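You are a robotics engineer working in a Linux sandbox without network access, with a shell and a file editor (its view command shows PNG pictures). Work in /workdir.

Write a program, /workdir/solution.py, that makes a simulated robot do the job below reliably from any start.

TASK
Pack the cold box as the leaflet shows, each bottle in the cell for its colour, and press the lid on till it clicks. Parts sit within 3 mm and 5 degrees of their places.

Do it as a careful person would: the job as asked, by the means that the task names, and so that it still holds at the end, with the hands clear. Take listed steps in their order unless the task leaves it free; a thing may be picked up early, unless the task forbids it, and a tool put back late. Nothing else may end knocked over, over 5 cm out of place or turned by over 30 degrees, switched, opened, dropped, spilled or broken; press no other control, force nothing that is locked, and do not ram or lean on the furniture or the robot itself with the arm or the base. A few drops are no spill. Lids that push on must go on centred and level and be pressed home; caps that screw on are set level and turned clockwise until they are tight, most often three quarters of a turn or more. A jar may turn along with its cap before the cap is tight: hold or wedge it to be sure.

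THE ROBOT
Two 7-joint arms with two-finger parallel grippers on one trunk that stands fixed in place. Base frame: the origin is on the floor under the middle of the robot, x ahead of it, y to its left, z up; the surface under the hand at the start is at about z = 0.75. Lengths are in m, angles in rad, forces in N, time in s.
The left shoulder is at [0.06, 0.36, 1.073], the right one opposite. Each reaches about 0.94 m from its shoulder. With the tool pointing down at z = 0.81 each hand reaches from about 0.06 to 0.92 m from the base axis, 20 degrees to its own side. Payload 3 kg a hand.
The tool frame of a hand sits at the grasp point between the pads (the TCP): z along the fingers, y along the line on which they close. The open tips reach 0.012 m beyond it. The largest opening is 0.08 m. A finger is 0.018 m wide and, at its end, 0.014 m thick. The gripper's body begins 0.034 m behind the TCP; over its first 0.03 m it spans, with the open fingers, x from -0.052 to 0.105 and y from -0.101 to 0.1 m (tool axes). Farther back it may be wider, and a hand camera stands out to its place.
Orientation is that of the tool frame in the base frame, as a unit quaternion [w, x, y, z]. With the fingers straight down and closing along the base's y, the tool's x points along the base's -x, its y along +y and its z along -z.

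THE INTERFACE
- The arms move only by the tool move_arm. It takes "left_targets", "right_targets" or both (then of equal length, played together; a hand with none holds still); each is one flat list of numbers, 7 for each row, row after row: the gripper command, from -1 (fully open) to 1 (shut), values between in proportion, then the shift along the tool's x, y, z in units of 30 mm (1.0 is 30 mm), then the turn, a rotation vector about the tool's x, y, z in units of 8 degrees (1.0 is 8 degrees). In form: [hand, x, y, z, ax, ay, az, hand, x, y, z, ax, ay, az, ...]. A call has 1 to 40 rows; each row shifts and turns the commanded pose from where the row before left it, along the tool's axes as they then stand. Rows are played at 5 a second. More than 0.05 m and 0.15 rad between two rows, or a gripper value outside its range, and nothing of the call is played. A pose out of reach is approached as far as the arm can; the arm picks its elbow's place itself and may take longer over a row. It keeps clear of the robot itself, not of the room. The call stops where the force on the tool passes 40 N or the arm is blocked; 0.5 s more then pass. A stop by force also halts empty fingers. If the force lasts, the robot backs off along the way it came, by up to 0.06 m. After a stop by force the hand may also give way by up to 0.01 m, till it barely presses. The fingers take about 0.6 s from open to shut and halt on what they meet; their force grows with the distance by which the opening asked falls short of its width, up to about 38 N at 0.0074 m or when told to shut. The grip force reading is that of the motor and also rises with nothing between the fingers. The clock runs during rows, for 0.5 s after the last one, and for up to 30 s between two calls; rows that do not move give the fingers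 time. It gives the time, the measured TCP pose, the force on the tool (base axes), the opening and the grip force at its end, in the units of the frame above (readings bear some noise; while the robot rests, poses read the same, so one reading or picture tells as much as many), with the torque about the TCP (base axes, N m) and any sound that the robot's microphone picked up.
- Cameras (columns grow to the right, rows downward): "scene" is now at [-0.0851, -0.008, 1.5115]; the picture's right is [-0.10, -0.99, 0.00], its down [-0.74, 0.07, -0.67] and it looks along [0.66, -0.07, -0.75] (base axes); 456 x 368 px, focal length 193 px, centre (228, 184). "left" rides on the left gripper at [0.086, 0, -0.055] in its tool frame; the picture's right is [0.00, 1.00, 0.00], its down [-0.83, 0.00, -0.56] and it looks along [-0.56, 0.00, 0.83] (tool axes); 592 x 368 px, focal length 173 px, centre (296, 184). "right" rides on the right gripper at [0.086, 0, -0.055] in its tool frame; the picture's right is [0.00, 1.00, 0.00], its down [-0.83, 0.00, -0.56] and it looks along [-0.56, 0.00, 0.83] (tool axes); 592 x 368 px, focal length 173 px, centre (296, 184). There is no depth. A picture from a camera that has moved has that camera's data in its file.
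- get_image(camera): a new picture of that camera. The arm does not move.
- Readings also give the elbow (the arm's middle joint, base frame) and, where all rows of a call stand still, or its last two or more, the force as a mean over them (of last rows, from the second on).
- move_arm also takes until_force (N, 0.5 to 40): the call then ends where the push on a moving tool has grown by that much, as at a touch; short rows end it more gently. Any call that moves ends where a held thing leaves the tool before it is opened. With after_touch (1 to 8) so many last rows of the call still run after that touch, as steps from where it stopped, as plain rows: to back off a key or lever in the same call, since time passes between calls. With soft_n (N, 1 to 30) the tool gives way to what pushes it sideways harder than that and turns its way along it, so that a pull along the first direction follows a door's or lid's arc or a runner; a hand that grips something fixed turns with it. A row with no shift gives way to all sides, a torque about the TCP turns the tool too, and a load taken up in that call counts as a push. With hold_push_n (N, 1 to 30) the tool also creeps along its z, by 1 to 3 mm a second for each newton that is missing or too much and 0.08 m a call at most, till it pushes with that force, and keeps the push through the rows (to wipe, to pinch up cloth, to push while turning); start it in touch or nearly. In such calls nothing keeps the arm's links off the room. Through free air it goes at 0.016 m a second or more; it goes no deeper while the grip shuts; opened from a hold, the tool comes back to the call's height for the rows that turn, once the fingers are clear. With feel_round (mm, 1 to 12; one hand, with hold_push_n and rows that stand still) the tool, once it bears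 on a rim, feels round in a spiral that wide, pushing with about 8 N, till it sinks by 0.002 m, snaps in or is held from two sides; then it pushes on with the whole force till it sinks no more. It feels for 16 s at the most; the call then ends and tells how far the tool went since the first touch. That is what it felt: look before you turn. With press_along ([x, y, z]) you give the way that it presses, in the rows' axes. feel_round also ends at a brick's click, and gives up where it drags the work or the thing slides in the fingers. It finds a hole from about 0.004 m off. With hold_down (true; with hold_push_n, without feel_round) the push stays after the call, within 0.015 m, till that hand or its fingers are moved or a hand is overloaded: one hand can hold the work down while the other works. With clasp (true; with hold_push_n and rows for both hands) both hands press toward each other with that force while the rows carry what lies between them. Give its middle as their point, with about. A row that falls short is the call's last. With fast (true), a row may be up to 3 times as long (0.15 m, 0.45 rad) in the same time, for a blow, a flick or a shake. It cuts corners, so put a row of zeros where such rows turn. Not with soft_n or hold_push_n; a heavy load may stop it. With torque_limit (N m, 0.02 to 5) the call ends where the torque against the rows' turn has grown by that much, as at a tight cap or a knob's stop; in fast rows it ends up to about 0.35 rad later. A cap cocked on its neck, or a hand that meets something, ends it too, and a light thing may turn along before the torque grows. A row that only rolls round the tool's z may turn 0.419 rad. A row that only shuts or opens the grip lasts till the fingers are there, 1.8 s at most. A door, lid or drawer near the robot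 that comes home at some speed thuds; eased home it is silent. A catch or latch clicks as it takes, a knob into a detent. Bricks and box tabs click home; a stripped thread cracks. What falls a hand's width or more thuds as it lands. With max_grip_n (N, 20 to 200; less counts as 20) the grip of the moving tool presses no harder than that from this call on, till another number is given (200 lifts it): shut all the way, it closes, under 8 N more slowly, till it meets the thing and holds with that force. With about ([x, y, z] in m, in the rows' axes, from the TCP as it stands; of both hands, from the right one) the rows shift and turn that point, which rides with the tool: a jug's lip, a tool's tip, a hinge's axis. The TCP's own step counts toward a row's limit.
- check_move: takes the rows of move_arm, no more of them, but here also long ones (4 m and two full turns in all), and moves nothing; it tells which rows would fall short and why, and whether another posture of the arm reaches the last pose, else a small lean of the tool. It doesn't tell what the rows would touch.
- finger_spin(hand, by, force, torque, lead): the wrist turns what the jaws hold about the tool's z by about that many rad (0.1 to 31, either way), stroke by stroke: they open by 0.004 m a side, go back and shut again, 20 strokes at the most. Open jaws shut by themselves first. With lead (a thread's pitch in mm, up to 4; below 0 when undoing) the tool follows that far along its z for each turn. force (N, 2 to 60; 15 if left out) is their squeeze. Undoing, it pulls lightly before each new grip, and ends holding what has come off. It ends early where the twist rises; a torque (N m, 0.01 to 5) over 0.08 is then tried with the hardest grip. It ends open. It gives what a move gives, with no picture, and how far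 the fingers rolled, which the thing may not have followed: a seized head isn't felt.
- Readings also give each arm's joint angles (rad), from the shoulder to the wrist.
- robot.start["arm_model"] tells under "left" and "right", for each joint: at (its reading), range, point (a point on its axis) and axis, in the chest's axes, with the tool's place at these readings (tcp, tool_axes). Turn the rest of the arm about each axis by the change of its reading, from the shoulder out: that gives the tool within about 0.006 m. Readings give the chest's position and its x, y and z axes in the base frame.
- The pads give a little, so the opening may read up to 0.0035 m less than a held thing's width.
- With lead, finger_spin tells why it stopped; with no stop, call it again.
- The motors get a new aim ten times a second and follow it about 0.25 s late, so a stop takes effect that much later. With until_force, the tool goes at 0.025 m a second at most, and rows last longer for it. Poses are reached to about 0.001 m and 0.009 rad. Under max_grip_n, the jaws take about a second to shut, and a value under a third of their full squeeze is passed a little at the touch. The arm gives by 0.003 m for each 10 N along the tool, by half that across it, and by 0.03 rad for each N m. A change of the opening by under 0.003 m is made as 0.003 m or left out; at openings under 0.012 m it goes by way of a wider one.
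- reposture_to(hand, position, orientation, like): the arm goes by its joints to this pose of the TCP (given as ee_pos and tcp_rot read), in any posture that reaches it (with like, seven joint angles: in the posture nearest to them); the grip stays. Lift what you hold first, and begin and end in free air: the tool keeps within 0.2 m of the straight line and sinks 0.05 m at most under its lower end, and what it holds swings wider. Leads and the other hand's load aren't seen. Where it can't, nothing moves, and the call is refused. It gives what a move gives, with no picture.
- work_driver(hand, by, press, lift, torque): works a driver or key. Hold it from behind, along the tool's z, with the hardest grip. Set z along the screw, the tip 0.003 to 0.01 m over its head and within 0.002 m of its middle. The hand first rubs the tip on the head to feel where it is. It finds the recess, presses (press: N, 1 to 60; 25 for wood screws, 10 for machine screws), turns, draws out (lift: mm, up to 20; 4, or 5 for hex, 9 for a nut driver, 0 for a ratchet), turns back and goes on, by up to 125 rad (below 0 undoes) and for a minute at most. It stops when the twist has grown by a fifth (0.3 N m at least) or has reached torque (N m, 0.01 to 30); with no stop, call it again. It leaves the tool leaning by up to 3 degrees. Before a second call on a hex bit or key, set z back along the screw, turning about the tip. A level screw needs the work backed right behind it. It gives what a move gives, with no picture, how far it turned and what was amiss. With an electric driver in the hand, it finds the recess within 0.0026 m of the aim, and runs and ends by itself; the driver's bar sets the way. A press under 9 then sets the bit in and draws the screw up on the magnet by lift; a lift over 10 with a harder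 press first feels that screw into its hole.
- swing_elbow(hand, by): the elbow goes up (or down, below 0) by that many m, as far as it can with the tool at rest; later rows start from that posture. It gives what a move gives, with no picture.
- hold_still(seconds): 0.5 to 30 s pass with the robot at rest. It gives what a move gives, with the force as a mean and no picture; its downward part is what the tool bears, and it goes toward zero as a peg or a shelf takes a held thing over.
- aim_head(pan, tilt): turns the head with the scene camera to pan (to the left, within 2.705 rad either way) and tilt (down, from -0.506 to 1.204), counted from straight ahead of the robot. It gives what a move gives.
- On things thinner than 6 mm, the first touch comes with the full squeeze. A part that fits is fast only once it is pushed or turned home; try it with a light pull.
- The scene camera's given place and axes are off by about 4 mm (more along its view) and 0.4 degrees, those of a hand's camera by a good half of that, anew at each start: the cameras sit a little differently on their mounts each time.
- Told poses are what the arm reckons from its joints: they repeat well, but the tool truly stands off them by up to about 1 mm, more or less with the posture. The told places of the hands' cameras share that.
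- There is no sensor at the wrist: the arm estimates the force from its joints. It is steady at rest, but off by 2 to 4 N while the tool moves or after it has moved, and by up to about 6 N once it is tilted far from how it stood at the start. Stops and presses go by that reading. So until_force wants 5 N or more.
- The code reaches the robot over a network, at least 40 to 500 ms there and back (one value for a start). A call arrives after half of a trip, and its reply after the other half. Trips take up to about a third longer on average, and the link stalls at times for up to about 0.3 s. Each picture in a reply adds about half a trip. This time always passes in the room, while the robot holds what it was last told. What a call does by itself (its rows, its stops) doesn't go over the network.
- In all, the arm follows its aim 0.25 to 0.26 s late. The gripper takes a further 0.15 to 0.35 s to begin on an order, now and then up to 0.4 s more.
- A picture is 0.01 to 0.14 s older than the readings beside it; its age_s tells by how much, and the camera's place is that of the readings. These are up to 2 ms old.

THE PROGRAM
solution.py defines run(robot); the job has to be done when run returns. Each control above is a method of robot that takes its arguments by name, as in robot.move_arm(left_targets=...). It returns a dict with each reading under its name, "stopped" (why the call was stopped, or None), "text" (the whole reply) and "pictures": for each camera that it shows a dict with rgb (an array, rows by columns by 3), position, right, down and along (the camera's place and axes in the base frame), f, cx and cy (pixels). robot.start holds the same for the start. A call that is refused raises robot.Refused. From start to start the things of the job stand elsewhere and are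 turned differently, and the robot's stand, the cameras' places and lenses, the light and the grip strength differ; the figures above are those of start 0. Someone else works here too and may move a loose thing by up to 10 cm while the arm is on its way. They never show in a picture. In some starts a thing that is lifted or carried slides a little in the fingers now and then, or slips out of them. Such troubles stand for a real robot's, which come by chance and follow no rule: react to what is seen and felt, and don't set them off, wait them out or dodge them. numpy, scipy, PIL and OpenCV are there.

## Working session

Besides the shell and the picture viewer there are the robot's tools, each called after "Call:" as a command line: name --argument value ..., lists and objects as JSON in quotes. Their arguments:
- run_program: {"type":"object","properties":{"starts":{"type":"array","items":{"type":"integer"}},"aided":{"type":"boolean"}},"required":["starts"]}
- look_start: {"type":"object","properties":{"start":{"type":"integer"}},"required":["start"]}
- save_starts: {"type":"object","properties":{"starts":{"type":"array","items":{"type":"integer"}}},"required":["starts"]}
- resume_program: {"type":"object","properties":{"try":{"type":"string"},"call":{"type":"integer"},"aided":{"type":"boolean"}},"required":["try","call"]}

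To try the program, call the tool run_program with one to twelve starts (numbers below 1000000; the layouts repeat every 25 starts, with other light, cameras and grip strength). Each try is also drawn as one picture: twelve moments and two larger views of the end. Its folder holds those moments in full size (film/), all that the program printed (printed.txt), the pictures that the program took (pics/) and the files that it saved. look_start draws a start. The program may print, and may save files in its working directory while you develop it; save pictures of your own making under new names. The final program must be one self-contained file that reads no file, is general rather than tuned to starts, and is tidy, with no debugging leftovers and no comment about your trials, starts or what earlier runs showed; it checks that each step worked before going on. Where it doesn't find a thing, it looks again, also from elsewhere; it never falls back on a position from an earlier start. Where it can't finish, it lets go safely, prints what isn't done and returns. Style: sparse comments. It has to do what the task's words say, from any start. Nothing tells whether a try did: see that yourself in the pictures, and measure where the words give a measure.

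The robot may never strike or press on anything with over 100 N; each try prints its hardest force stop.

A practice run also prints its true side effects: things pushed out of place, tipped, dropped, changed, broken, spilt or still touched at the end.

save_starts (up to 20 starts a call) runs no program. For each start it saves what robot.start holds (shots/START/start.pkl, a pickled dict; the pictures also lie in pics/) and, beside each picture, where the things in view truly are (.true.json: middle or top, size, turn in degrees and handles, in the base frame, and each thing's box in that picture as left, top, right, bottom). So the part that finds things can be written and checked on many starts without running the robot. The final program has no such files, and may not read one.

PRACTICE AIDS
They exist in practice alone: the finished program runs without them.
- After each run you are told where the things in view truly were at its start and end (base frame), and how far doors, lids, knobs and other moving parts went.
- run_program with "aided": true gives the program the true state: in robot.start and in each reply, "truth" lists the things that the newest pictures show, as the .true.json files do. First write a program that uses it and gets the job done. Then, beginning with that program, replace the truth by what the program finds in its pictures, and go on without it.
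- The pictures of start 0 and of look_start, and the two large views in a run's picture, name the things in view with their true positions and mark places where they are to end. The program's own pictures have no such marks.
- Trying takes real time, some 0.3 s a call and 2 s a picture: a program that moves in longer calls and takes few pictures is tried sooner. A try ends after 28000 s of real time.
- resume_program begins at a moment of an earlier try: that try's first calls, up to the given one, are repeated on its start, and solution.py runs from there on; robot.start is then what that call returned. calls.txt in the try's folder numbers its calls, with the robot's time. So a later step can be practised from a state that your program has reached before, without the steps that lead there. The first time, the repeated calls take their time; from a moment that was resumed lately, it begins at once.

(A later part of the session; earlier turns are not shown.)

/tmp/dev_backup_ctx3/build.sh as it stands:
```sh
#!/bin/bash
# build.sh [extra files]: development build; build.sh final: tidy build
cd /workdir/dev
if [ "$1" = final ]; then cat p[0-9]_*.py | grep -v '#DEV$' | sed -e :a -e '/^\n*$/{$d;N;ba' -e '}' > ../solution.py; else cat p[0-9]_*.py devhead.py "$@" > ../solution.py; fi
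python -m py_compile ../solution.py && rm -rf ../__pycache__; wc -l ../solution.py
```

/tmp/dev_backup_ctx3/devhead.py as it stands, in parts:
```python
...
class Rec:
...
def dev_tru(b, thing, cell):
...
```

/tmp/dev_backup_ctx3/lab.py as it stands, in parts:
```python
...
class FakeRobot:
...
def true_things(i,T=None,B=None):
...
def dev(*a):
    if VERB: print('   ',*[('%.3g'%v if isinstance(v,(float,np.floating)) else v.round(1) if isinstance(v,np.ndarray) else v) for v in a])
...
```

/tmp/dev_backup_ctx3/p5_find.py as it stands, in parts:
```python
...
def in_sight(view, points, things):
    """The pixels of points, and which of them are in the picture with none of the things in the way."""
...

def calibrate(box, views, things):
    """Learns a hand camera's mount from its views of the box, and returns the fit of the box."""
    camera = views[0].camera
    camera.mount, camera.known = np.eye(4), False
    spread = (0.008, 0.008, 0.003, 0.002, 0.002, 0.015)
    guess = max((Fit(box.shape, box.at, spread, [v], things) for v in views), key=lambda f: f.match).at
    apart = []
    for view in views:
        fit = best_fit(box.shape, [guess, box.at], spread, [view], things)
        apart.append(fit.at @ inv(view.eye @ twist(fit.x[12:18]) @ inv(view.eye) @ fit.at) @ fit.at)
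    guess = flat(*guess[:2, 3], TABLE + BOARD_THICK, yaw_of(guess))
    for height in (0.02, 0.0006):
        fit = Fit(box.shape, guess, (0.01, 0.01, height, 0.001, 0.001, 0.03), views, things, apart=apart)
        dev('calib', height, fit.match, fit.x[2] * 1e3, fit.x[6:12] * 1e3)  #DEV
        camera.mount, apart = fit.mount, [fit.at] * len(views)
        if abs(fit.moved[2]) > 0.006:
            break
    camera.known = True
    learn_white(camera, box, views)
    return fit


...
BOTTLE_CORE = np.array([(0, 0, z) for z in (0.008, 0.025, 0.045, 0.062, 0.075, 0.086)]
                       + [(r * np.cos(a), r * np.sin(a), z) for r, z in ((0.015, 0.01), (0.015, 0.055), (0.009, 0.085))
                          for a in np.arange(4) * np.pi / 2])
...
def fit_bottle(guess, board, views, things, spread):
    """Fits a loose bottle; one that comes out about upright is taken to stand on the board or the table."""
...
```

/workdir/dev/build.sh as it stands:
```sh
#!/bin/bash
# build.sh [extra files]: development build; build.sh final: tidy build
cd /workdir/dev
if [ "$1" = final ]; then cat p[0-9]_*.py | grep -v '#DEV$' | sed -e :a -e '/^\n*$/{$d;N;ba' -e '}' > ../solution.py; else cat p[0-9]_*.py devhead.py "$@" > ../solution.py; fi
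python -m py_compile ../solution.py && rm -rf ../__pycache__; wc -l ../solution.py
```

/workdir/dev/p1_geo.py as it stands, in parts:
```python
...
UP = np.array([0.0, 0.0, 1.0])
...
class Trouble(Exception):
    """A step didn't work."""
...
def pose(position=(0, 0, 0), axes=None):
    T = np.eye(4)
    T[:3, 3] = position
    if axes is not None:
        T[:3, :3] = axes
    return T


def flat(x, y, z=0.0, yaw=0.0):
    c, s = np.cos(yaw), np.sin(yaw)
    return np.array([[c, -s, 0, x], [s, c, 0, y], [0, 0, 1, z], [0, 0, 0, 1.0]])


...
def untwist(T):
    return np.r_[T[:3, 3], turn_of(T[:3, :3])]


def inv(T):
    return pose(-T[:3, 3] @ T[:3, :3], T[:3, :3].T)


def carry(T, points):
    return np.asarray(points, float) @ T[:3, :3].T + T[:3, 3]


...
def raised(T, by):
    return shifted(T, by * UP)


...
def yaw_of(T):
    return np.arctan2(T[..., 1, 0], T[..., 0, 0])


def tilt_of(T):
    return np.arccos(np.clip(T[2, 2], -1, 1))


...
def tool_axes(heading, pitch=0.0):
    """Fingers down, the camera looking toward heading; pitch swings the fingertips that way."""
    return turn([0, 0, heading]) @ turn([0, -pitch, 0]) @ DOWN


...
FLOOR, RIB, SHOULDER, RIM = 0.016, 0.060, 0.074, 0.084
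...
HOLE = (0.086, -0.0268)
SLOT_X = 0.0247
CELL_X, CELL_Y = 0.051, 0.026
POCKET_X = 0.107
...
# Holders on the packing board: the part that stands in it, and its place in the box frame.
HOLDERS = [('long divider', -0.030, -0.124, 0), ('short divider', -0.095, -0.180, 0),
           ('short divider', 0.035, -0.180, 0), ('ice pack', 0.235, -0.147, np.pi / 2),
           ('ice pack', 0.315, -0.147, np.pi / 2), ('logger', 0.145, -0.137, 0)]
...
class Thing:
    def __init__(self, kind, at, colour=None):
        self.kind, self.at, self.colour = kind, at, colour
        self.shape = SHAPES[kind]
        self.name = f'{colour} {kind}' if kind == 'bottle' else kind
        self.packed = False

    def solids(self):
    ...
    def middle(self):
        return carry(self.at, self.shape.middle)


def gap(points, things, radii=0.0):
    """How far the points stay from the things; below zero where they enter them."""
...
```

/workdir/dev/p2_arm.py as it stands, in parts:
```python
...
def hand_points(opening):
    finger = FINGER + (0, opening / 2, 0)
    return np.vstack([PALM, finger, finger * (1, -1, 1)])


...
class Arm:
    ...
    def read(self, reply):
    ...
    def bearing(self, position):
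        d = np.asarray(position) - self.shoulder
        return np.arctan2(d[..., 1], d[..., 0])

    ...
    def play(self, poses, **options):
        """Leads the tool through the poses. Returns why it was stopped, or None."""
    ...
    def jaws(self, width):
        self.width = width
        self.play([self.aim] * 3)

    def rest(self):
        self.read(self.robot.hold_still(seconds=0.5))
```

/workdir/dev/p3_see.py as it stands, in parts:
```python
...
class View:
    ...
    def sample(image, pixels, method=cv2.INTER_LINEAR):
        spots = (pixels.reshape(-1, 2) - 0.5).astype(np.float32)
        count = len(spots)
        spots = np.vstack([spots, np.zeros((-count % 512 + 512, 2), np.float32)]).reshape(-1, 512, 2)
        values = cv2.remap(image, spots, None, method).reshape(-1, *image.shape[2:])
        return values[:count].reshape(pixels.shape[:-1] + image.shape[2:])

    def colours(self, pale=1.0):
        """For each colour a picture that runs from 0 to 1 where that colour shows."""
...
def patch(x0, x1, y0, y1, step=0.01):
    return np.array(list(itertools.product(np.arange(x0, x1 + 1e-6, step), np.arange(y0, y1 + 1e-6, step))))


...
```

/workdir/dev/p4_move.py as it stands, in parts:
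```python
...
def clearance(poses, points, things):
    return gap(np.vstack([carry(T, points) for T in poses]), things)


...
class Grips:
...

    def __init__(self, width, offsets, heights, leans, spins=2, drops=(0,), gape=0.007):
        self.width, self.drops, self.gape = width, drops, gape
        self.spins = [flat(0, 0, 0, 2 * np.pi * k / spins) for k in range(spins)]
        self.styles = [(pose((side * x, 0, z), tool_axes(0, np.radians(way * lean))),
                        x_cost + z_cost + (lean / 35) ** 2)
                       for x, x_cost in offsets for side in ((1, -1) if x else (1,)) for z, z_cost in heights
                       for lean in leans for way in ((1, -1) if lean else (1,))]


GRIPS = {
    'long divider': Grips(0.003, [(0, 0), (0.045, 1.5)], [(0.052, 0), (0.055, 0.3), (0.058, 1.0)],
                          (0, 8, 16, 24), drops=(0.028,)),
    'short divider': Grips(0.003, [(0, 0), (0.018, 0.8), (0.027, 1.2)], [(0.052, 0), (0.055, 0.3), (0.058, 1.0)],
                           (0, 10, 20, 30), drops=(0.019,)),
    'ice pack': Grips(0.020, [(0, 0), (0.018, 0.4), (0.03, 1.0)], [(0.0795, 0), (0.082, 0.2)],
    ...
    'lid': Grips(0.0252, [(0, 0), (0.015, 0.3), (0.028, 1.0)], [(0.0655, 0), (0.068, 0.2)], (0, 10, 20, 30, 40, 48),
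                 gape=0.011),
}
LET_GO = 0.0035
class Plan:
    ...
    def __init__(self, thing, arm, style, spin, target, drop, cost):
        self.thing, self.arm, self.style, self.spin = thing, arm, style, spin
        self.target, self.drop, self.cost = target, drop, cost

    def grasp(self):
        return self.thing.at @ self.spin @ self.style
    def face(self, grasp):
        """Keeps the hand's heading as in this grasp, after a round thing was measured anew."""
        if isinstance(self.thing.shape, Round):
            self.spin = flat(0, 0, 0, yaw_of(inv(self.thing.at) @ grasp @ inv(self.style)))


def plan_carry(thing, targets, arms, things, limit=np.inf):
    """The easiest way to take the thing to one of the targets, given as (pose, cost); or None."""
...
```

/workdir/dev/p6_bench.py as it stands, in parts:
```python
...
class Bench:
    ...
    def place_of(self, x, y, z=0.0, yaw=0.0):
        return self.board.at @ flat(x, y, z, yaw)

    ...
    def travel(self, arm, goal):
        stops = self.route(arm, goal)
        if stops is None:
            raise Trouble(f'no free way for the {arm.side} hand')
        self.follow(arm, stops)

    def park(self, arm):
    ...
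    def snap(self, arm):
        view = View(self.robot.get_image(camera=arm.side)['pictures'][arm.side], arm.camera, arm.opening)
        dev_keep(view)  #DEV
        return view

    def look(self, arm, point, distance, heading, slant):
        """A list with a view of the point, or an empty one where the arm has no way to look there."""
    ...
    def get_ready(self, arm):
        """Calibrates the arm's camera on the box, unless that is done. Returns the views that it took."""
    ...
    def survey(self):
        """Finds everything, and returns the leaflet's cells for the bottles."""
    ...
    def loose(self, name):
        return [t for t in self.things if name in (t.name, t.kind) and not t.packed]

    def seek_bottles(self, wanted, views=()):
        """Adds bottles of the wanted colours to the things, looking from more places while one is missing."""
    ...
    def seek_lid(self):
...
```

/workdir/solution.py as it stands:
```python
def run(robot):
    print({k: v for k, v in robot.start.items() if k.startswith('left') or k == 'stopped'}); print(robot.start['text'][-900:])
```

```bash
cd /workdir/dev; cat > p7_hand.py <<'EOF'
# ---------------------------------------------------------------- handling

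class Fitting:
    """How a part goes in: the heights over its place where it gets tight, how far to sway it there,
    and the height under which it can't fall over any more."""

    def __init__(self, spots, sway, guided):
        self.spots, self.sway, self.guided = spots, np.array(sway), guided


FITTINGS = {'long divider': Fitting((0.044,), (0.0013, 0.001), 0.037),
            'short divider': Fitting((0.068, 0.055, 0.028), (0.0013, 0.0007), 0.023),
            'ice pack': Fitting((0.067, 0.043), (0.0012, 0.0012), 0.02),
            'logger': Fitting((0.044,), (0.0012, 0.0012), 0.02),
            'bottle': Fitting((0.066,), (0.0012, 0.0012), 0.015),
            'lid': Fitting((0.018, 0.010), (0.002, 0.002), 0.0065)}
HOVER = 0.055
CLICK_FORCE = 35


def descent(T, depth, step):
    return [raised(T, -d) for d in np.linspace(0, depth, int(np.ceil(depth / step)) + 1)[1:]]


def threading(start, end, spots, sway):
    """Legs of offsets from a part's place that lead it down from start to end, swaying at the tight spots."""
    def straight(high, low, step):
        return [(0, 0, h) for h in np.linspace(high, low, int(np.ceil(max(0, high - low) / step)) + 1)[1:]]

    legs = []
    for spot in (s for s in spots if start > s > end):
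        depths = np.linspace(-0.0008, 0.005, 31)
        sizes = np.interp(depths, (0, 0.0012, 0.004, 0.005), (0, 1, 1, 0))[:, None]
        waves = sizes * sway * np.sin(2 * np.pi * np.arange(len(depths))[:, None] / (13, 7.5))
        legs += [straight(start, spot + 0.001, 0.003), list(np.c_[waves, spot - depths])]
        start = spot - depths[-1]
    slow = min(start, end + 0.008)
    return legs + [straight(start, slow, 0.004) + straight(slow, end, 0.0016)]


def clearly_better(fit, than):
    return fit.merit > than.merit + 0.08 * than.count + 3


class Handler(Bench):
    """Picks things up, carries them and puts them down."""

    def side_view(self, arm, thing, slant):
        headings = yaw_of(thing.at) + np.array([0.5, -0.5]) * np.pi
        heading = headings[np.cos(headings - arm.bearing(thing.middle())).argmax()]
        return self.look(arm, thing.middle(), 0.17 if 'divider' in thing.kind else 0.22, heading, slant)

    def refit(self, thing, views):
        """Measures a resting thing anew; it has to be about where it was thought to be."""
        others = self.others(thing)
        if thing.kind == 'bottle':
            fit, far = (fit_bottle(thing.at, self.board, views, others, spread) for spread in (0.002, 0.008))
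        elif thing.kind == 'lid':
            fit, far = (Fit(thing.shape, thing.at, (s, s, 0.001, 0.01, 0.01, 7 * s), views, others) for s in (0.003, 0.012))
        else:
            fit = far = Fit(thing.shape, thing.at, (0.002, 0.0015, 0.0007, 0.02, 0.01, 0.012), views, others)
        dev('refit', thing.name, np.array(fit.matches) * 100, fit.count, fit.moved * 1e3, fit.merit, far.merit, shows_colour(views[-1], thing, fit.at, others))  #DEV
        fit = far if clearly_better(far, fit) else fit
        if fit.matches[-1] < 0.45 or shows_colour(views[-1], thing, fit.at, others) < 0.4:
            raise Trouble(f'the {thing.name} is not where it was')
        thing.at = fit.at

    def pick(self, plan):
        arm, thing, grips = plan.arm, plan.thing, GRIPS[plan.thing.kind]
        self.get_ready(arm)
        arm.width = grips.width + 2 * grips.gape
        views = self.side_view(arm, thing, 0.7) if 'divider' in thing.kind or thing.kind == 'lid' else []
        for _ in range(2):
            before = plan.grasp()
            self.travel(arm, raised(before, HOVER))
            self.refit(thing, views + [self.snap(arm)])
            plan.face(before)
            grasp = plan.grasp()
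            if np.linalg.norm(grasp[:3, 3] - before[:3, 3]) < 0.01:
                break
        if clearance([grasp], hand_points(arm.width), self.things) < 0:
            raise Trouble(f'no room for the fingers at the {thing.name}')
        arm.move(raised(grasp, HOVER - 0.008))
        stopped = arm.play(descent(arm.aim, HOVER - 0.008, 0.005), until_force=8)
        if stopped:
            arm.move(raised(arm.at, HOVER))
            raise Trouble(f'the fingers did not get down to the {thing.name} ({stopped})')
        thing.at = thing.at @ plan.spin
        arm.jaws(0)
        local = inv(thing.at) @ arm.at
        arm.hold = plan.hold = inv(pose(local[:3, 3] * (1, 0, 1), tool_axes(0, np.arctan2(local[0, 2], -local[2, 2]))))
        dev('shut', arm.opening * 1e3, arm.reply[arm.side + '_finger_force'], local[:3, 3] * 1e3)  #DEV
        if not grips.holds(arm.opening):
            arm.jaws(grips.width + 2 * grips.gape)
            arm.move(raised(arm.at, HOVER))
            raise Trouble(f'the fingers missed the {thing.name}')
        arm.load, plan.origin = thing, thing.at
        stopped = arm.play([raised(arm.aim, h) for h in (0.005, 0.015, 0.03, 0.05)])
        if stopped:
            raise Trouble(f'the {thing.name} did not come up ({stopped})')

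    def gauge(self, plan):
        """Measures how the load sits in the fingers. Returns the view."""
        arm, thing = plan.arm, plan.thing
        for _ in range(4):
            if thing.kind == 'lid' and arm.opening < GRIPS['lid'].width - 0.002:
                arm.rest()
        if not GRIPS[thing.kind].holds(arm.opening):
            raise Trouble(f'the {thing.name} has left the fingers')
        view = self.snap(arm)
        along = 0 if 'divider' in thing.kind else 1
        fit, far = (Fit(thing.shape, view.tool @ plan.hold, (s * along, 0.0007, s * along, 0.005, pitch * along, 0.005),
                        [view], self.others(thing), jitter=0, pivot=inv(plan.hold)[:3, 3])
                    for s, pitch in ((0.0005, 0.008), (0.003, 0.06)))
        dev('gauge', fit.match, fit.count, fit.moved * 1e3, fit.merit, 'far', far.merit, far.moved * 1e3, arm.opening * 1e3)  #DEV
        if clearly_better(far, fit):
            fit, plan.hold = far, inv(view.tool) @ far.at
        thing.at, arm.hold = fit.at, inv(view.tool) @ fit.at
        return view

    def refit_box(self, views):
        fit = Fit(self.box.shape, self.box.at, (0.0015, 0.0015, 0.001, 0.003, 0.003, 0.005), views, self.others(self.box), 0)
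        if fit.match > 0.5 and fit.count > 80:
            self.box.at = fit.at

    def let_go(self, arm, at):
        thing = arm.load
        arm.jaws(max(0.012, GRIPS[thing.kind].width + 2 * LET_GO))
        arm.load, thing.at = None, at
        arm.play([raised(arm.aim, h) for h in (0.006, 0.015, 0.03, HOVER)])

    def set_down(self, plan, place):
        """Stands the load on the board or the table."""
        arm = plan.arm
        self.travel(arm, raised(place, 0.04) @ inv(arm.hold))
        self.gauge(plan)
        arm.move(raised(place, 0.016) @ inv(arm.hold))
        arm.play(descent(arm.aim, 0.026, 0.002), until_force=6)
        height = (inv(place) @ arm.at @ arm.hold)[2, 3]
        dev('set', height * 1e3, arm.force)  #DEV
        if height > 0.01:
            arm.move(raised(arm.aim, 0.04))
            raise Trouble(f'something is in the way of the {plan.thing.name}')
        self.let_go(arm, place)

    def insert(self, plan, cell):
        """Puts the load into its cell, given in the box frame."""
        arm, thing, fitting = plan.arm, plan.thing, FITTINGS[plan.thing.kind]
        is_lid, aside = thing.kind == 'lid', 0.0

        def tool(x, y, height):
            return self.box.at @ cell @ pose((x + aside, y, height)) @ inv(arm.hold)

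        def measure():
            view = self.gauge(plan)
            if not is_lid:
                self.refit_box([view])

        def offset():
            return inv(self.box.at @ cell) @ arm.at @ arm.hold

        top, end = fitting.spots[0] + 0.006, plan.drop or -0.002
        spots = () if thing.kind == 'bottle' else fitting.spots
        self.travel(arm, tool(0, 0, top + 0.008))
        measure()
        for attempt, wider in enumerate((1, -1.3, 1.8, -2.4, 3, -1)):
            arm.move(tool(0, 0, top))
            measure()
            dev_tru(self, thing, cell)  #DEV
            arm.move(tool(0, 0, top))
            for leg in threading(top, end, spots, (np.sign(wider) if is_lid else wider) * fitting.sway):
                if arm.play([tool(*step) for step in leg], until_force=6):
                    break
            if not GRIPS[thing.kind].holds(arm.opening):
                raise Trouble(f'the {thing.name} has left the fingers')
            height = offset()[2, 3]
            dev('down', offset()[:3, 3] * 1e3, arm.force, arm.reply['stopped'] is not None)  #DEV
            if is_lid:
                self.gauge(plan)
                slope = offset()[2, 0]
                dev('slope', slope * 1e3, offset()[:3, 3] * 1e3); dev_tru(self, thing, cell)  #DEV
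                if height < fitting.guided and abs(slope) < 0.012 and self.press_home(arm):
                    break
                aside += 0.002 * np.clip(slope / 0.012, -1, 1)
            elif height < (fitting.guided if attempt > 1 or 'divider' in thing.kind else plan.drop + 0.004):
                break
            else:
                self.snap(arm); dev_tru(self, thing, cell)  #DEV
                spots = (height + 0.001, *(s for s in fitting.spots if s < height - 0.005))
                top = height + 0.006
        else:
            arm.move(tool(0, 0, fitting.spots[0] + 0.02))
            raise Trouble(f'the {thing.name} does not go in')
        self.let_go(arm, self.box.at @ cell)

    def press_home(self, arm):
        """Presses down firmly, and tells whether it clicked."""
        arm.heard = ''
        arm.play(descent(arm.aim, 0.03, 0.001), until_force=CLICK_FORCE)
        dev('press', arm.force, arm.heard)  #DEV
        return 'snap' in arm.heard or 'click' in arm.heard

    def inspect(self, plan):
        """How far the highest end of a part that was put in stands over its place."""
        arm, thing = plan.arm, plan.thing
        views = [self.snap(arm)]
        if 'divider' in thing.kind or thing.kind == 'lid':
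            views += self.side_view(arm, thing, 0.5 if 'divider' in thing.kind else 1.0)
        fit = Fit(thing.shape, thing.at, (0.001, 0.001, 0.008, 0.02, 0.04, 0.01), views, self.others(thing))
        dev('check', thing.name, fit.match, fit.count, fit.moved * 1e3, fit.doubt * 1e3, shows_colour(views[0], thing, fit.at, self.others(thing))); dev_tru(self, thing, inv(self.box.at) @ thing.at)  #DEV
        if fit.match < 0.4:
            raise Trouble(f'the {thing.name} is not seen in its place')
        ends = np.array([(s * thing.shape.hull[:, 0].max(), 0, 0) for s in (1, -1)])
        return (carry(inv(thing.at) @ fit.at, ends)[:, 2] - 2 * np.hypot(fit.doubt[2], ends[0, 0] * fit.doubt[4])).max(), fit.at

    def push_down(self, plan, force):
        """Presses on a part in its place with shut fingertips."""
        arm, thing = plan.arm, plan.thing
        tips = pose((plan.style[0, 3], 0.006, thing.shape.height + 0.012), plan.style[:3, :3])
        arm.width = 0
        self.travel(arm, raised(thing.at @ tips, 0.04))
        arm.play(descent(arm.aim, 0.044 + 0.0004 * force, 0.0015), until_force=force)
        arm.move(raised(arm.at, 0.04))


EOF
cat > p8_job.py <<'EOF'
# ---------------------------------------------------------------- the job

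STEPS = ([('long divider', flat(0, 0, FLOOR))]
         + [('short divider', flat(side * SLOT_X, 0, FLOOR, np.pi / 2)) for side in (-1, 1)]
         + [('ice pack', flat(side * POCKET_X, 0, FLOOR, np.pi / 2)) for side in (-1, 1)]
         + [('logger', flat(*HOLE, FLOOR))])


class Packer(Handler):
    """Takes the leaflet's steps in turn, and tries again where one goes wrong."""

    def easiest(self, things, targets, limit=np.inf):
        plan = None
        for thing in things if targets else []:
            plan = plan_carry(thing, targets, self.arms, self.things, plan.cost if plan else limit) or plan
        return plan

    def free_places(self, thing):
        """Places on the board where a bottle or the lid may be stood, the roomiest first."""
        yaws = [0] if thing.kind == 'bottle' else np.arange(12) * np.pi / 12
        around = [t for t in self.others(thing) if t is not self.board]
        places = []
        for (x, y), yaw in itertools.product(patch(-0.35, 0.35, -0.16, 0.05, 0.035), yaws):
            T = self.place_of(x, y, 0, yaw)
            points = carry(T, thing.shape.hull)
            room = min(gap(points, around), 4 * gap(points[points[:, 2] < T[2, 3] + 0.001] + 0.012 * UP, [self.board]) - 0.005)
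            if room > 0.012:
                places.append((room, T))
        return [T for _, T in sorted(places, key=lambda p: -p[0])]

    def stopover(self, things, target):
        """A plan that brings one of the things to a free place from which it can go on to the target."""
        plans = []
        for thing in things:
            stops, others = [], self.others(thing)
            for T in self.free_places(thing):
                crowded = any(np.linalg.norm(untwist(inv(S) @ T) * (1, 1, 1, 0, 0, 0.15)) < 0.07 for S, _ in stops)
                if not crowded and len(stops) < (8 if thing.kind == 'bottle' else 30):
                    there = Thing(thing.kind, T)
                    onward = plan_carry(there, [(target, 0)], self.arms, others + [there])
                    stops.append((T, onward.cost if onward else np.inf))
            plans.append(self.easiest([thing], [stop for stop in stops if stop[1] < np.inf]))
        return min(filter(None, plans), key=lambda p: p.cost, default=None)

    def bring_within_reach(self, name, target):
        """Rearranges things until there is a good grip that takes such a part to the target; returns that plan."""
        for _ in range(5):
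            things = self.loose(name)
            plan = self.easiest(things, [(target, 0)])
            if things[0].kind not in ('bottle', 'lid') or plan and (plan.cost < 2.5 or plan.thing.restood):
                break
            move = self.stopover([t for t in things if not t.restood or not plan], target)
            if plan and not (move and move.cost < plan.cost + 1.5):
                break
            if move is None and name == 'lid':
                self.draw_nearer(things[0])
                continue
            move = move or self.clear_neighbour(things)
            if move is None:
                break
            dev_plan('STAGE', move, self)  #DEV
            self.pick(move)
            self.set_down(move, move.target)
            move.thing.restood = True
        if plan is None:
            raise Trouble(f'no grip on the {name}')
        return plan

    def clear_neighbour(self, things):
        """A plan that takes a bottle away from beside one of the things."""
        def distance(bottle):
            return min(np.linalg.norm(bottle.middle() - thing.middle()) for thing in things)

        for bottle in sorted((b for b in self.loose('bottle') if b not in things and distance(b) < 0.13), key=distance):
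            places = [T for T in self.free_places(bottle) if distance(Thing('bottle', T)) > 0.13]
            plan = self.easiest([bottle], [(T, 0) for T in places[:24:3]])
            if plan:
                return plan
        return None

    def draw_nearer(self, lid):
        """Slides a lid that lies out of reach toward the robot, with the fingertips on its top."""
        raise Trouble('the lid is out of reach')

    def pack(self, name, cell):
        plan = self.bring_within_reach(name, self.box.at @ cell)
        cell = inv(self.box.at) @ plan.target
        dev_plan('PLAN', plan, self)  #DEV
        if name == 'lid':
            self.get_ready(plan.arm)
            self.refit_box(self.side_view(plan.arm, self.box, 0.7))
        self.pick(plan)
        self.insert(plan, cell)
        for force in (CLICK_FORCE if name == 'lid' else 8, None):
            proud, seen_at = self.inspect(plan)
            if proud < (0.002 if 'divider' in name or name == 'lid' else 0.006):
                plan.thing.packed = True
                return
            if force:
                self.push_down(plan, force)
        plan.thing.at = seen_at
        raise Trouble(f'the {name} stands {1000 * proud:.0f} mm too high')

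    def recover(self, name):
        for arm in self.arms:
            if arm.load:
                self.snap(arm); dev_tru(self, arm.load, np.eye(4))  #DEV
                raise Trouble('still holding')
        if name == 'lid':
            self.things = self.others(*self.loose('lid'))
            self.seek_lid()
        elif 'bottle' in name:
            bottles = self.loose('bottle')
            self.things = self.others(*bottles)
            self.seek_bottles([b.colour for b in bottles])

    def work(self):
        cells = self.survey()
        self.to_do = STEPS + [(f'{colour} bottle', flat(column * CELL_X, row * CELL_Y, FLOOR))
                              for column, row, colour in cells] + [('lid', flat(0, 0, SHOULDER))]
        while self.to_do:
            name, cell = self.to_do[0]
            for tries_left in range(4, -1, -1):
                try:
                    self.pack(name, cell)
                    break
                except Trouble as trouble:
                    dev('TROUBLE', trouble)  #DEV
                    if not tries_left:
                        raise
                    print(f'Trying again: {trouble}.')
                    self.recover(name)
            self.to_do = self.to_do[1:]


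def run(robot):
    packer = Packer(robot)
    robot.bench = packer  #DEV
    try:
        packer.work()
        print('The box is packed and shut.')
    except (Trouble, robot.Refused) as trouble:
        print(f'Not done: {trouble}.')
        dev('FAILED', trouble)  #DEV
    for arm in packer.arms:
        if not arm.parked:
            packer.park(arm)
EOF
python - <<'EOF'
def sub(f,a,b,n=1):
    s=open(f).read(); assert s.count(a)>=1,(f,a); open(f,'w').write(s.replace(a,b) if n==0 else s.replace(a,b,n))
sub('p1_geo.py',"        self.packed = False\n","        self.packed = self.restood = False\n")
sub('p4_move.py',"""spins=2, drops=(0,), gape=0.007):
        self.width, self.drops, self.gape = width, drops, gape
""","""spins=2, drops=(0,), gape=0.007, give=0.004):
        self.width, self.drops, self.gape, self.least = width, drops, gape, max(width - give, 0.4 * width)
""")
sub('p4_move.py',"""for way in ((1, -1) if lean else (1,))]
""","""for way in ((1, -1) if lean else (1,))]

    def holds(self, opening):
        return self.least < opening < self.width + 0.003
""")
sub('p4_move.py',"gape=0.011)","gape=0.011, give=0.015)")
sub('p4_move.py',"""        self.target, self.drop, self.cost = target, drop, cost
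""","""        self.target, self.drop, self.cost = target, drop, cost
        self.hold = self.origin = None
""")
sub('p5_find.py',"""def calibrate(box""","""def shows_colour(view, thing, at, others):
    \"\"\"How much of what the view has of a bottle, were it there, is in its colour. Other things pass.\"\"\"
    if thing.kind != 'bottle':
        return 1.0
    pixels, seen = in_sight(view, carry(at, BOTTLE_CORE[BOTTLE_CORE[:, 2] > 0.06]), others)
    return View.sample(view.colours(pale=0.85)[thing.colour], pixels)[seen].mean() if seen.any() else 1.0


def calibrate(box""")
open('devhead.py','a').write('''def dev_plan(tag, plan, b):
    dev(tag, plan.thing.name, plan.arm.side, plan.style[:3, 3] * 1e3, 'lean', np.degrees(np.arctan2(plan.style[0, 2], -plan.style[2, 2])), 'drop', plan.drop, 'cost', plan.cost, 'from', carry(inv(b.board.at), plan.thing.at[:3, 3]) * 1e3, 'tilt', np.degrees(tilt_of(plan.thing.at)), 'to', carry(inv(b.board.at), plan.target[:3, 3]) * 1e3)
_run = run
def run(robot):
    import traceback
    try:
        _run(Rec(robot))
    except Exception:
        dev('CRASH', traceback.format_exc()[-700:])
''')
EOF
cat > t1.py <<'EOF'
from lab import *
def dev_plan(tag,p,b):
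    lean=np.degrees(np.arctan2(p.style[0,2],-p.style[2,2]))
    out.append('%s%s%s:%s x%d l%.0f c%.1f'%(tag,p.thing.name[:5],'*%d'%np.degrees(tilt_of(p.thing.at)) if tilt_of(p.thing.at)>.1 else '',p.arm.side[0],p.style[0,3]*1e3,lean,p.cost)+(str((carry(inv(b.board.at),p.target[:3,3])[:2]*1e3).round()) if tag else ''))
class Sim(Packer):
    def pick(s,p): pass
    def set_down(s,p,T): p.thing.at=T
for i in map(int,sys.argv[1:]):
    b=Sim(FakeRobot(i)); b.things=W=true_things(i); b.box,b.board,b.backdrop=W[:3]; B=W[0].at; t0=time.time(); out=[]
    jobs=STEPS+[(c+' bottle',flat(x*CELL_X,y*CELL_Y,FLOOR)) for y,row in((1,('pink','yellow','green')),(-1,('yellow','green','pink'))) for x,c in zip((-1,0,1),row)]+[('lid',flat(0,0,SHOULDER))]
    for n,T in jobs:
        try:
            p=b.bring_within_reach(n,B@T); t=p.thing
            if p.cost>1.2 or t.restood: dev_plan('',p,b)
        except Trouble as e: out.append(str(e).upper()); t=b.loose(n)[0]
        t.at=B@T; t.packed=True
    print(i,'%.0fs'%(time.time()-t0),' | '.join(out))
EOF
nproc; for i in 0 2 3 4 5 6 8 9 10 11 13 14; do echo $i; done | OMP_NUM_THREADS=1 xargs -P 4 -n 1 python t1.py
```

```text
2
3 9s pink *45:r x0 l36 c1.7 | lid:l x15 l-30 c2.2
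2 14s long :r x-45 l8 c2.3 | ice p:l x-18 l20 c2.1 | THE LID IS OUT OF REACH
5 14s yello*42:r x0 l24 c1.7 | THE LID IS OUT OF REACH
10 8s yello*89:r x0 l45 c2.2
11 11s ice p:l x0 l20 c1.3 | THE LID IS OUT OF REACHTraceback (most recent call last):
  File "/workdir/dev/t1.py", line 13, in <module>
    p=b.bring_within_reach(n,B@T); t=p.thing
  File "/workdir/dev/p8_job.py", line 61, in bring_within_reach
    dev_plan('STAGE', move, self)  #DEV
    ^^^^^^^^
NameError: name 'dev_plan' is not defined
Traceback (most recent call last):
  File "/workdir/dev/t1.py", line 13, in <module>
    p=b.bring_within_reach(n,B@T); t=p.thing
  File "/workdir/dev/p8_job.py", line 61, in bring_within_reach
    dev_plan('STAGE', move, self)  #DEV
    ^^^^^^^^
NameError: name 'dev_plan' is not defined
Traceback (most recent call last):
  File "/workdir/dev/t1.py", line 13, in <module>
    p=b.bring_within_reach(n,B@T); t=p.thing
  File "/workdir/dev/p8_job.py", line 61, in bring_within_reach
    dev_plan('STAGE', move, self)  #DEV
    ^^^^^^^^
NameError: name 'dev_plan' is not defined
Traceback (most recent call last):
  File "/workdir/dev/t1.py", line 13, in <module>
    p=b.bring_within_reach(n,B@T); t=p.thing
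  File "/workdir/dev/p8_job.py", line 61, in bring_within_reach
    dev_plan('STAGE', move, self)  #DEV
    ^^^^^^^^
NameError: name 'dev_plan' is not defined
Traceback (most recent call last):
  File "/workdir/dev/t1.py", line 13, in <module>
    p=b.bring_within_reach(n,B@T); t=p.thing
  File "/workdir/dev/p8_job.py", line 61, in bring_within_reach
    dev_plan('STAGE', move, self)  #DEV
    ^^^^^^^^
NameError: name 'dev_plan' is not defined
Traceback (most recent call last):
  File "/workdir/dev/t1.py", line 13, in <module>
    p=b.bring_within_reach(n,B@T); t=p.thing
  File "/workdir/dev/p8_job.py", line 61, in bring_within_reach
    dev_plan('STAGE', move, self)  #DEV
    ^^^^^^^^
NameError: name 'dev_plan' is not defined
Traceback (most recent call last):
  File "/workdir/dev/t1.py", line 13, in <module>
    p=b.bring_within_reach(n,B@T); t=p.thing
  File "/workdir/dev/p8_job.py", line 61, in bring_within_reach
    dev_plan('STAGE', move, self)  #DEV
    ^^^^^^^^
NameError: name 'dev_plan' is not defined
```

```bash
cd /workdir/dev; sed -i 's/^def dev_plan(tag,p,b):/import lab\ndef dev_plan(tag,p,b):/; s/^class Sim(Packer):/lab.dev_plan=dev_plan\nclass Sim(Packer):/' t1.py; for i in 0 4 6 8 9 13 14; do echo $i; done | OMP_NUM_THREADS=1 xargs -P 2 -n 1 python t1.py
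```

```text
0 5s yello*42:r x0 l24 c1.3 | STAGEgreen:l x0 l0 c0.0[280.  50.] | yello*89:r x0 l45 c2.1 | green:l x0 l0 c0.0 | lid:l x15 l-30 c2.2
4 7s short:l x0 l-20 c1.2 | STAGEgreen*89:l x0 l63 c3.7[350. -20.] | green:l x0 l0 c0.0 | yello*89:l x0 l45 c2.2 | green*89:l x0 l36 c1.8
6 6s ice p:l x-18 l20 c1.8 | green*50:r x0 l36 c1.9 | STAGElid:l x-28 l30 c3.0[350. -20.] | lid:r x0 l0 c0.3
9 6s STAGEyello*89:r x0 l63 c5.3[350. -20.] | yello:l x0 l0 c0.0
8 12s STAGEgreen:l x0 l0 c0.0[210. -20.] | STAGEyello*89:r x0 l-72 c5.0[175. -90.] | yello:l x0 l0 c0.0 | green:r x0 l0 c0.0 | NO GRIP ON THE YELLOW BOTTLE
13 7s ice p:l x-18 l20 c1.8 | STAGEgreen*61:r x0 l45 c1.9[280.  50.] | green:r x0 l0 c0.0 | STAGElid:l x-15 l20 c1.7[350. -20.] | lid:r x0 l0 c0.3
14 7s ice p:l x-18 l20 c1.8 | STAGEyello*89:r x0 l-72 c4.8[245. -55.] | yello:l x0 l12 c0.1 | STAGElid:l x-28 l30 c3.0[350.  15.] | lid:r x0 l0 c0.3
```

```bash
cd /workdir/dev; ./build.sh
```

```text
1800 ../solution.py
```

Call:
run_program --starts '[25,29,31,33,34,39]' --aided true

```text
start 25: the program ran to its end; ended at 242 s after 126 calls; force stops 0; side effects: none; picture: runs/015_start25/film.png
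truly, at the start (base frame, m): long divider middle [0.672, 0.148, 0.787], turned -135.0 degrees; short divider middle [0.679, 0.233, 0.787], turned -135.0 degrees; short divider middle [0.587, 0.142, 0.787], turned -135.0 degrees; ice pack middle [0.469, -0.023, 0.802], turned -135.0 degrees; ice pack middle [0.412, -0.08, 0.802], turned -135.0 degrees; pink yoghurt bottle middle [0.531, -0.285, 0.805], turned 46.0 degrees; yellow yoghurt bottle middle [0.392, -0.272, 0.771], turned -47.0 degrees; green yoghurt bottle middle [0.621, -0.109, 0.805], turned -3.0 degrees; yellow yoghurt bottle middle [0.62, -0.269, 0.796], turned -132.0 degrees; green yoghurt bottle middle [0.417, -0.336, 0.796], turned 30.0 degrees; pink yoghurt bottle middle [0.518, -0.129, 0.805], turned -135.0 degrees; temperature logger middle [0.54, 0.033, 0.803], turned -135.0 degrees; cold box lid middle [0.953, 0.33, 0.795], turned 4.0 degrees; cold box leaflet middle [0.659, -0.373, 0.883], turned -135.0 degrees; packing board middle [0.695, 0.083, 0.767], turned -135.0 degrees; cold box middle [0.739, 0.039, 0.801], turned -135.0 degrees
truly, at the end (base frame, m): long divider middle [0.739, 0.04, 0.803], turned -134.0 degrees; short divider middle [0.756, 0.058, 0.803], turned 136.0 degrees; short divider middle [0.721, 0.022, 0.803], turned 136.0 degrees; ice pack middle [0.813, 0.117, 0.818], turned -135.0 degrees; ice pack middle [0.413, -0.08, 0.802], turned -135.0 degrees; pink yoghurt bottle middle [0.531, -0.285, 0.805], turned 46.0 degrees; yellow yoghurt bottle middle [0.392, -0.272, 0.771], turned -47.0 degrees; green yoghurt bottle middle [0.621, -0.109, 0.805], turned -3.0 degrees; yellow yoghurt bottle middle [0.62, -0.269, 0.796], turned -132.0 degrees; green yoghurt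 bottle middle [0.417, -0.336, 0.796], turned 30.0 degrees; pink yoghurt bottle middle [0.518, -0.129, 0.805], turned -135.0 degrees; temperature logger middle [0.539, 0.033, 0.803], turned -135.0 degrees; cold box lid middle [0.953, 0.33, 0.795], turned 4.0 degrees; cold box leaflet middle [0.659, -0.373, 0.883], turned -135.0 degrees
Trying again: the ice pack did not come up (stopped in row 4 (left hand): the held thing left the tool; the commanded pose is now the measured one).
Not done: still holding.

start 29: the program ran to its end; ended at 433 s after 208 calls; force stops 0; side effects: cold bottle2 is still touched; picture: runs/015_start29/film.png
truly, at the start (base frame, m): long divider middle [0.371, 0.53, 0.787], turned -90.0 degrees; short divider middle [0.315, 0.595, 0.787], turned -90.0 degrees; short divider middle [0.315, 0.465, 0.787], turned -90.0 degrees; ice pack middle [0.348, 0.265, 0.802], turned -90.0 degrees; ice pack middle [0.348, 0.185, 0.802], turned -90.0 degrees; pink yoghurt bottle middle [0.569, 0.236, 0.805], turned 55.0 degrees; yellow yoghurt bottle middle [0.455, 0.043, 0.771], turned 178.0 degrees; green yoghurt bottle middle [0.397, 0.047, 0.771], turned 2.0 degrees; yellow yoghurt bottle middle [0.536, 0.3, 0.805], turned -90.0 degrees; green yoghurt bottle middle [0.544, 0.042, 0.771], turned -1.0 degrees; pink yoghurt bottle middle [0.289, 0.125, 0.805], turned 95.0 degrees; temperature logger middle [0.358, 0.355, 0.803], turned -90.0 degrees; cold box lid middle [0.447, 0.816, 0.795], turned 171.0 degrees; cold box leaflet middle [0.73, 0.152, 0.883], turned -90.0 degrees; cold box middle [0.495, 0.5, 0.801], turned -90.0 degrees; packing board middle [0.433, 0.5, 0.767], turned -90.0 degrees
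truly, at the end (base frame, m): long divider middle [0.495, 0.5, 0.803], turned -90.0 degrees; short divider middle [0.494, 0.475, 0.803], turned -180.0 degrees; ice pack middle [0.494, 0.394, 0.818], turned -90.0 degrees; ice pack middle [0.494, 0.607, 0.818], turned -90.0 degrees; pink yoghurt bottle middle [0.521, 0.551, 0.821], turned 85.0 degrees; yellow yoghurt bottle middle [0.455, 0.043, 0.771], turned 178.0 degrees; green yoghurt bottle middle [0.343, 0.552, 1.059], turned 71.0 degrees; yellow yoghurt bottle middle [0.522, 0.502, 0.821], turned -45.0 degrees; green yoghurt bottle middle [0.522, 0.446, 0.821], turned -51.0 degrees; pink yoghurt bottle middle [0.289, 0.125, 0.805], turned 95.0 degrees; cold box lid middle [0.447, 0.816, 0.795], turned 171.0 degrees; cold box middle [0.494, 0.501, 0.801], turned -90.0 degrees; packing board middle [0.433, 0.5, 0.767], turned -90.0 degrees; woven sack middle [0.791, 0.605, 1.122]
Trying again: no free way for the left hand.
Trying again: no free way for the left hand.
Not done: still holding.

start 31: the program ran to its end; ended at 362 s after 202 calls; force stops 0; side effects: cold ice1 is still touched; picture: runs/015_start31/film.png
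truly, at the start (base frame, m): long divider middle [0.708, 0.042, 0.787], turned -135.0 degrees; short divider middle [0.714, 0.127, 0.787], turned -135.0 degrees; short divider middle [0.622, 0.035, 0.787], turned -135.0 degrees; ice pack middle [0.504, -0.129, 0.802], turned -135.0 degrees; ice pack middle [0.448, -0.186, 0.802], turned -135.0 degrees; pink yoghurt bottle middle [0.609, -0.291, 0.805], turned -135.0 degrees; yellow yoghurt bottle middle [0.457, -0.286, 0.805], turned 127.0 degrees; green yoghurt bottle middle [0.614, -0.16, 0.805], turned 169.0 degrees; yellow yoghurt bottle middle [0.662, -0.237, 0.805], turned -135.0 degrees; green yoghurt bottle middle [0.707, -0.337, 0.793], turned -133.0 degrees; pink yoghurt bottle middle [0.559, -0.244, 0.805], turned -17.0 degrees; temperature logger middle [0.575, -0.073, 0.803], turned -135.0 degrees; cold box lid middle [0.921, 0.168, 0.795], turned -45.0 degrees; packing board middle [0.73, -0.023, 0.767], turned -135.0 degrees; cold box middle [0.774, -0.067, 0.801], turned -135.0 degrees; cold box leaflet middle [0.702, -0.494, 0.883], turned -135.0 degrees
truly, at the end (base frame, m): long divider middle [0.773, -0.066, 0.803], turned -135.0 degrees; short divider middle [0.756, -0.084, 0.803], turned 136.0 degrees; short divider middle [0.791, -0.049, 0.803], turned 135.0 degrees; ice pack middle [0.849, 0.011, 0.818], turned 45.0 degrees; ice pack middle [0.363, 0.568, 1.042], turned -55.0 degrees; pink yoghurt bottle middle [0.609, -0.29, 0.805], turned -135.0 degrees; yellow yoghurt bottle middle [0.457, -0.286, 0.805], turned 127.0 degrees; green yoghurt bottle middle [0.614, -0.16, 0.805], turned 169.0 degrees; yellow yoghurt bottle middle [0.662, -0.237, 0.805], turned -135.0 degrees;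 green yoghurt bottle middle [0.707, -0.337, 0.793], turned -133.0 degrees; pink yoghurt bottle middle [0.559, -0.244, 0.805], turned -17.0 degrees; cold box lid middle [0.921, 0.168, 0.795], turned -45.0 degrees; cold box leaflet middle [0.702, -0.494, 0.883], turned -135.0 degrees
Trying again: the ice pack does not go in.
Not done: still holding.

start 33: the program ran to its end; ended at 519 s after 236 calls; force stops 0; side effects: none; picture: runs/015_start33/film.png
truly, at the start (base frame, m): long divider middle [0.672, 0.148, 0.787], turned -135.0 degrees; short divider middle [0.679, 0.233, 0.787], turned -135.0 degrees; short divider middle [0.587, 0.142, 0.787], turned -135.0 degrees; ice pack middle [0.469, -0.023, 0.802], turned -135.0 degrees; ice pack middle [0.412, -0.08, 0.802], turned -135.0 degrees; pink yoghurt bottle middle [0.524, -0.261, 0.805], turned 16.0 degrees; yellow yoghurt bottle middle [0.369, -0.252, 0.771], turned -46.0 degrees; green yoghurt bottle middle [0.495, -0.123, 0.805], turned 65.0 degrees; yellow yoghurt bottle middle [0.686, -0.197, 0.794], turned -31.0 degrees; green yoghurt bottle middle [0.46, -0.306, 0.796], turned -145.0 degrees; pink yoghurt bottle middle [0.552, -0.19, 0.805], turned 151.0 degrees; temperature logger middle [0.54, 0.033, 0.803], turned -135.0 degrees; cold box lid middle [0.904, 0.325, 0.795], turned 5.0 degrees; cold box leaflet middle [0.659, -0.374, 0.883], turned -135.0 degrees; packing board middle [0.695, 0.083, 0.767], turned -135.0 degrees; cold box middle [0.739, 0.039, 0.801], turned -135.0 degrees
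truly, at the end (base frame, m): long divider middle [0.739, 0.04, 0.803], turned -135.0 degrees; short divider middle [0.756, 0.058, 0.803], turned 135.0 degrees; short divider middle [0.722, 0.023, 0.803], turned 136.0 degrees; ice pack middle [0.814, 0.117, 0.818], turned -135.0 degrees; ice pack middle [0.664, -0.035, 0.818], turned -135.0 degrees; pink yoghurt bottle middle [0.524, -0.261, 0.805], turned 16.0 degrees; yellow yoghurt bottle middle [0.369, -0.252, 0.771], turned -46.0 degrees; green yoghurt bottle middle [0.495, -0.123, 0.805], turned 65.0 degrees; yellow yoghurt bottle middle [0.691, -0.193, 0.793], turned -40.0 degrees; green yoghurt bottle middle [0.46, -0.306, 0.796], turned -145.0 degrees; pink yoghurt bottle middle [0.794, 0.057, 0.821], turned 166.0 degrees; cold box lid middle [0.904, 0.325, 0.795], turned 5.0 degrees; cold box leaflet middle [0.661, -0.375, 0.883], turned -136.0 degrees
Trying again: the left hand did not get through (out of reach).
Trying again: the fingers missed the yellow bottle.
Trying again: the fingers missed the yellow bottle.
Trying again: the yellow bottle is not where it was.
Not done: the fingers missed the yellow bottle.

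start 34: the program ran to its end; ended at 415 s after 194 calls; force stops 0; side effects: none; picture: runs/015_start34/film.png
truly, at the start (base frame, m): long divider middle [0.672, 0.148, 0.787], turned -135.0 degrees; short divider middle [0.679, 0.233, 0.787], turned -135.0 degrees; short divider middle [0.587, 0.141, 0.787], turned -135.0 degrees; ice pack middle [0.469, -0.023, 0.802], turned -135.0 degrees; ice pack middle [0.412, -0.08, 0.802], turned -135.0 degrees; pink yoghurt bottle middle [0.573, -0.185, 0.805], turned -135.0 degrees; yellow yoghurt bottle middle [0.357, -0.24, 0.771], turned -46.0 degrees; green yoghurt bottle middle [0.359, -0.126, 0.805], turned 82.0 degrees; yellow yoghurt bottle middle [0.626, -0.132, 0.805], turned -135.0 degrees; green yoghurt bottle middle [0.481, -0.305, 0.796], turned -81.0 degrees; pink yoghurt bottle middle [0.535, -0.102, 0.805], turned -34.0 degrees; temperature logger middle [0.54, 0.033, 0.803], turned -135.0 degrees; cold box lid middle [0.892, 0.325, 0.795], turned -160.0 degrees; cold box leaflet middle [0.659, -0.373, 0.883], turned -135.0 degrees; packing board middle [0.695, 0.083, 0.767], turned -135.0 degrees; cold box middle [0.739, 0.039, 0.801], turned -135.0 degrees
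truly, at the end (base frame, m): long divider middle [0.74, 0.04, 0.803], turned -135.0 degrees; short divider middle [0.756, 0.058, 0.803], turned 136.0 degrees; short divider middle [0.722, 0.022, 0.803], turned 136.0 degrees; ice pack middle [0.814, 0.117, 0.818], turned -135.0 degrees; ice pack middle [0.665, -0.037, 0.818], turned -135.0 degrees; pink yoghurt bottle middle [0.796, 0.056, 0.821], turned -119.0 degrees; yellow yoghurt bottle middle [0.357, -0.24, 0.771], turned -46.0 degrees; green yoghurt bottle middle [0.36, -0.126, 0.805], turned 78.0 degrees; yellow yoghurt bottle middle [0.761, 0.021, 0.821], turned -89.0 degrees; green yoghurt bottle middle [0.481, -0.305, 0.796], turned -81.0 degrees; pink yoghurt bottle middle [0.535, -0.102, 0.805], turned -34.0 degrees; cold box lid middle [0.892, 0.325, 0.795], turned -160.0 degrees; cold box leaflet middle [0.659, -0.373, 0.883], turned -135.0 degrees
Trying again: the green bottle did not come up (stopped in row 4 (left hand): the held thing left the tool; the commanded pose is now the measured one).
Not done: still holding.

start 39: the program ran to its end; ended at 460 s after 235 calls; force stops 0; side effects: none; picture: runs/015_start39/film.png
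truly, at the start (base frame, m): long divider middle [0.708, 0.042, 0.787], turned -135.0 degrees; short divider middle [0.714, 0.127, 0.787], turned -135.0 degrees; short divider middle [0.622, 0.035, 0.787], turned -135.0 degrees; ice pack middle [0.504, -0.129, 0.802], turned -135.0 degrees; ice pack middle [0.448, -0.186, 0.802], turned -135.0 degrees; pink yoghurt bottle middle [0.609, -0.291, 0.805], turned -135.0 degrees; yellow yoghurt bottle middle [0.389, -0.338, 0.771], turned -45.0 degrees; green yoghurt bottle middle [0.614, -0.17, 0.805], turned -99.0 degrees; yellow yoghurt bottle middle [0.682, -0.228, 0.805], turned -132.0 degrees; green yoghurt bottle middle [0.54, -0.37, 0.805], turned 138.0 degrees; pink yoghurt bottle middle [0.509, -0.253, 0.805], turned 126.0 degrees; temperature logger middle [0.575, -0.073, 0.803], turned -135.0 degrees; cold box lid middle [0.948, 0.177, 0.795], turned -12.0 degrees; cold box leaflet middle [0.724, -0.51, 0.883], turned -137.0 degrees; cold box middle [0.774, -0.067, 0.801], turned -135.0 degrees; packing board middle [0.73, -0.023, 0.767], turned -135.0 degrees
truly, at the end (base frame, m): long divider middle [0.774, -0.066, 0.803], turned -135.0 degrees; short divider middle [0.756, -0.083, 0.803], turned 135.0 degrees; short divider middle [0.791, -0.048, 0.803], turned 135.0 degrees; ice pack middle [0.85, 0.01, 0.818], turned 45.0 degrees; ice pack middle [0.698, -0.141, 0.818], turned -135.0 degrees; pink yoghurt bottle middle [0.832, -0.048, 0.821], turned 150.0 degrees; yellow yoghurt bottle middle [0.389, -0.338, 0.771], turned -45.0 degrees; green yoghurt bottle middle [0.759, -0.122, 0.821], turned -99.0 degrees; yellow yoghurt bottle middle [0.795, -0.086, 0.821], turned -132.0 degrees; green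 yoghurt bottle middle [0.54, -0.37, 0.805], turned 138.0 degrees; pink yoghurt bottle middle [0.509, -0.253, 0.805], turned 126.0 degrees; cold box lid middle [0.948, 0.177, 0.795], turned -12.0 degrees; cold box leaflet middle [0.724, -0.51, 0.883], turned -137.0 degrees
Trying again: no grip on the yellow bottle.
Trying again: no grip on the yellow bottle.
Trying again: no grip on the yellow bottle.
Trying again: no grip on the yellow bottle.
Not done: no grip on the yellow bottle.
```

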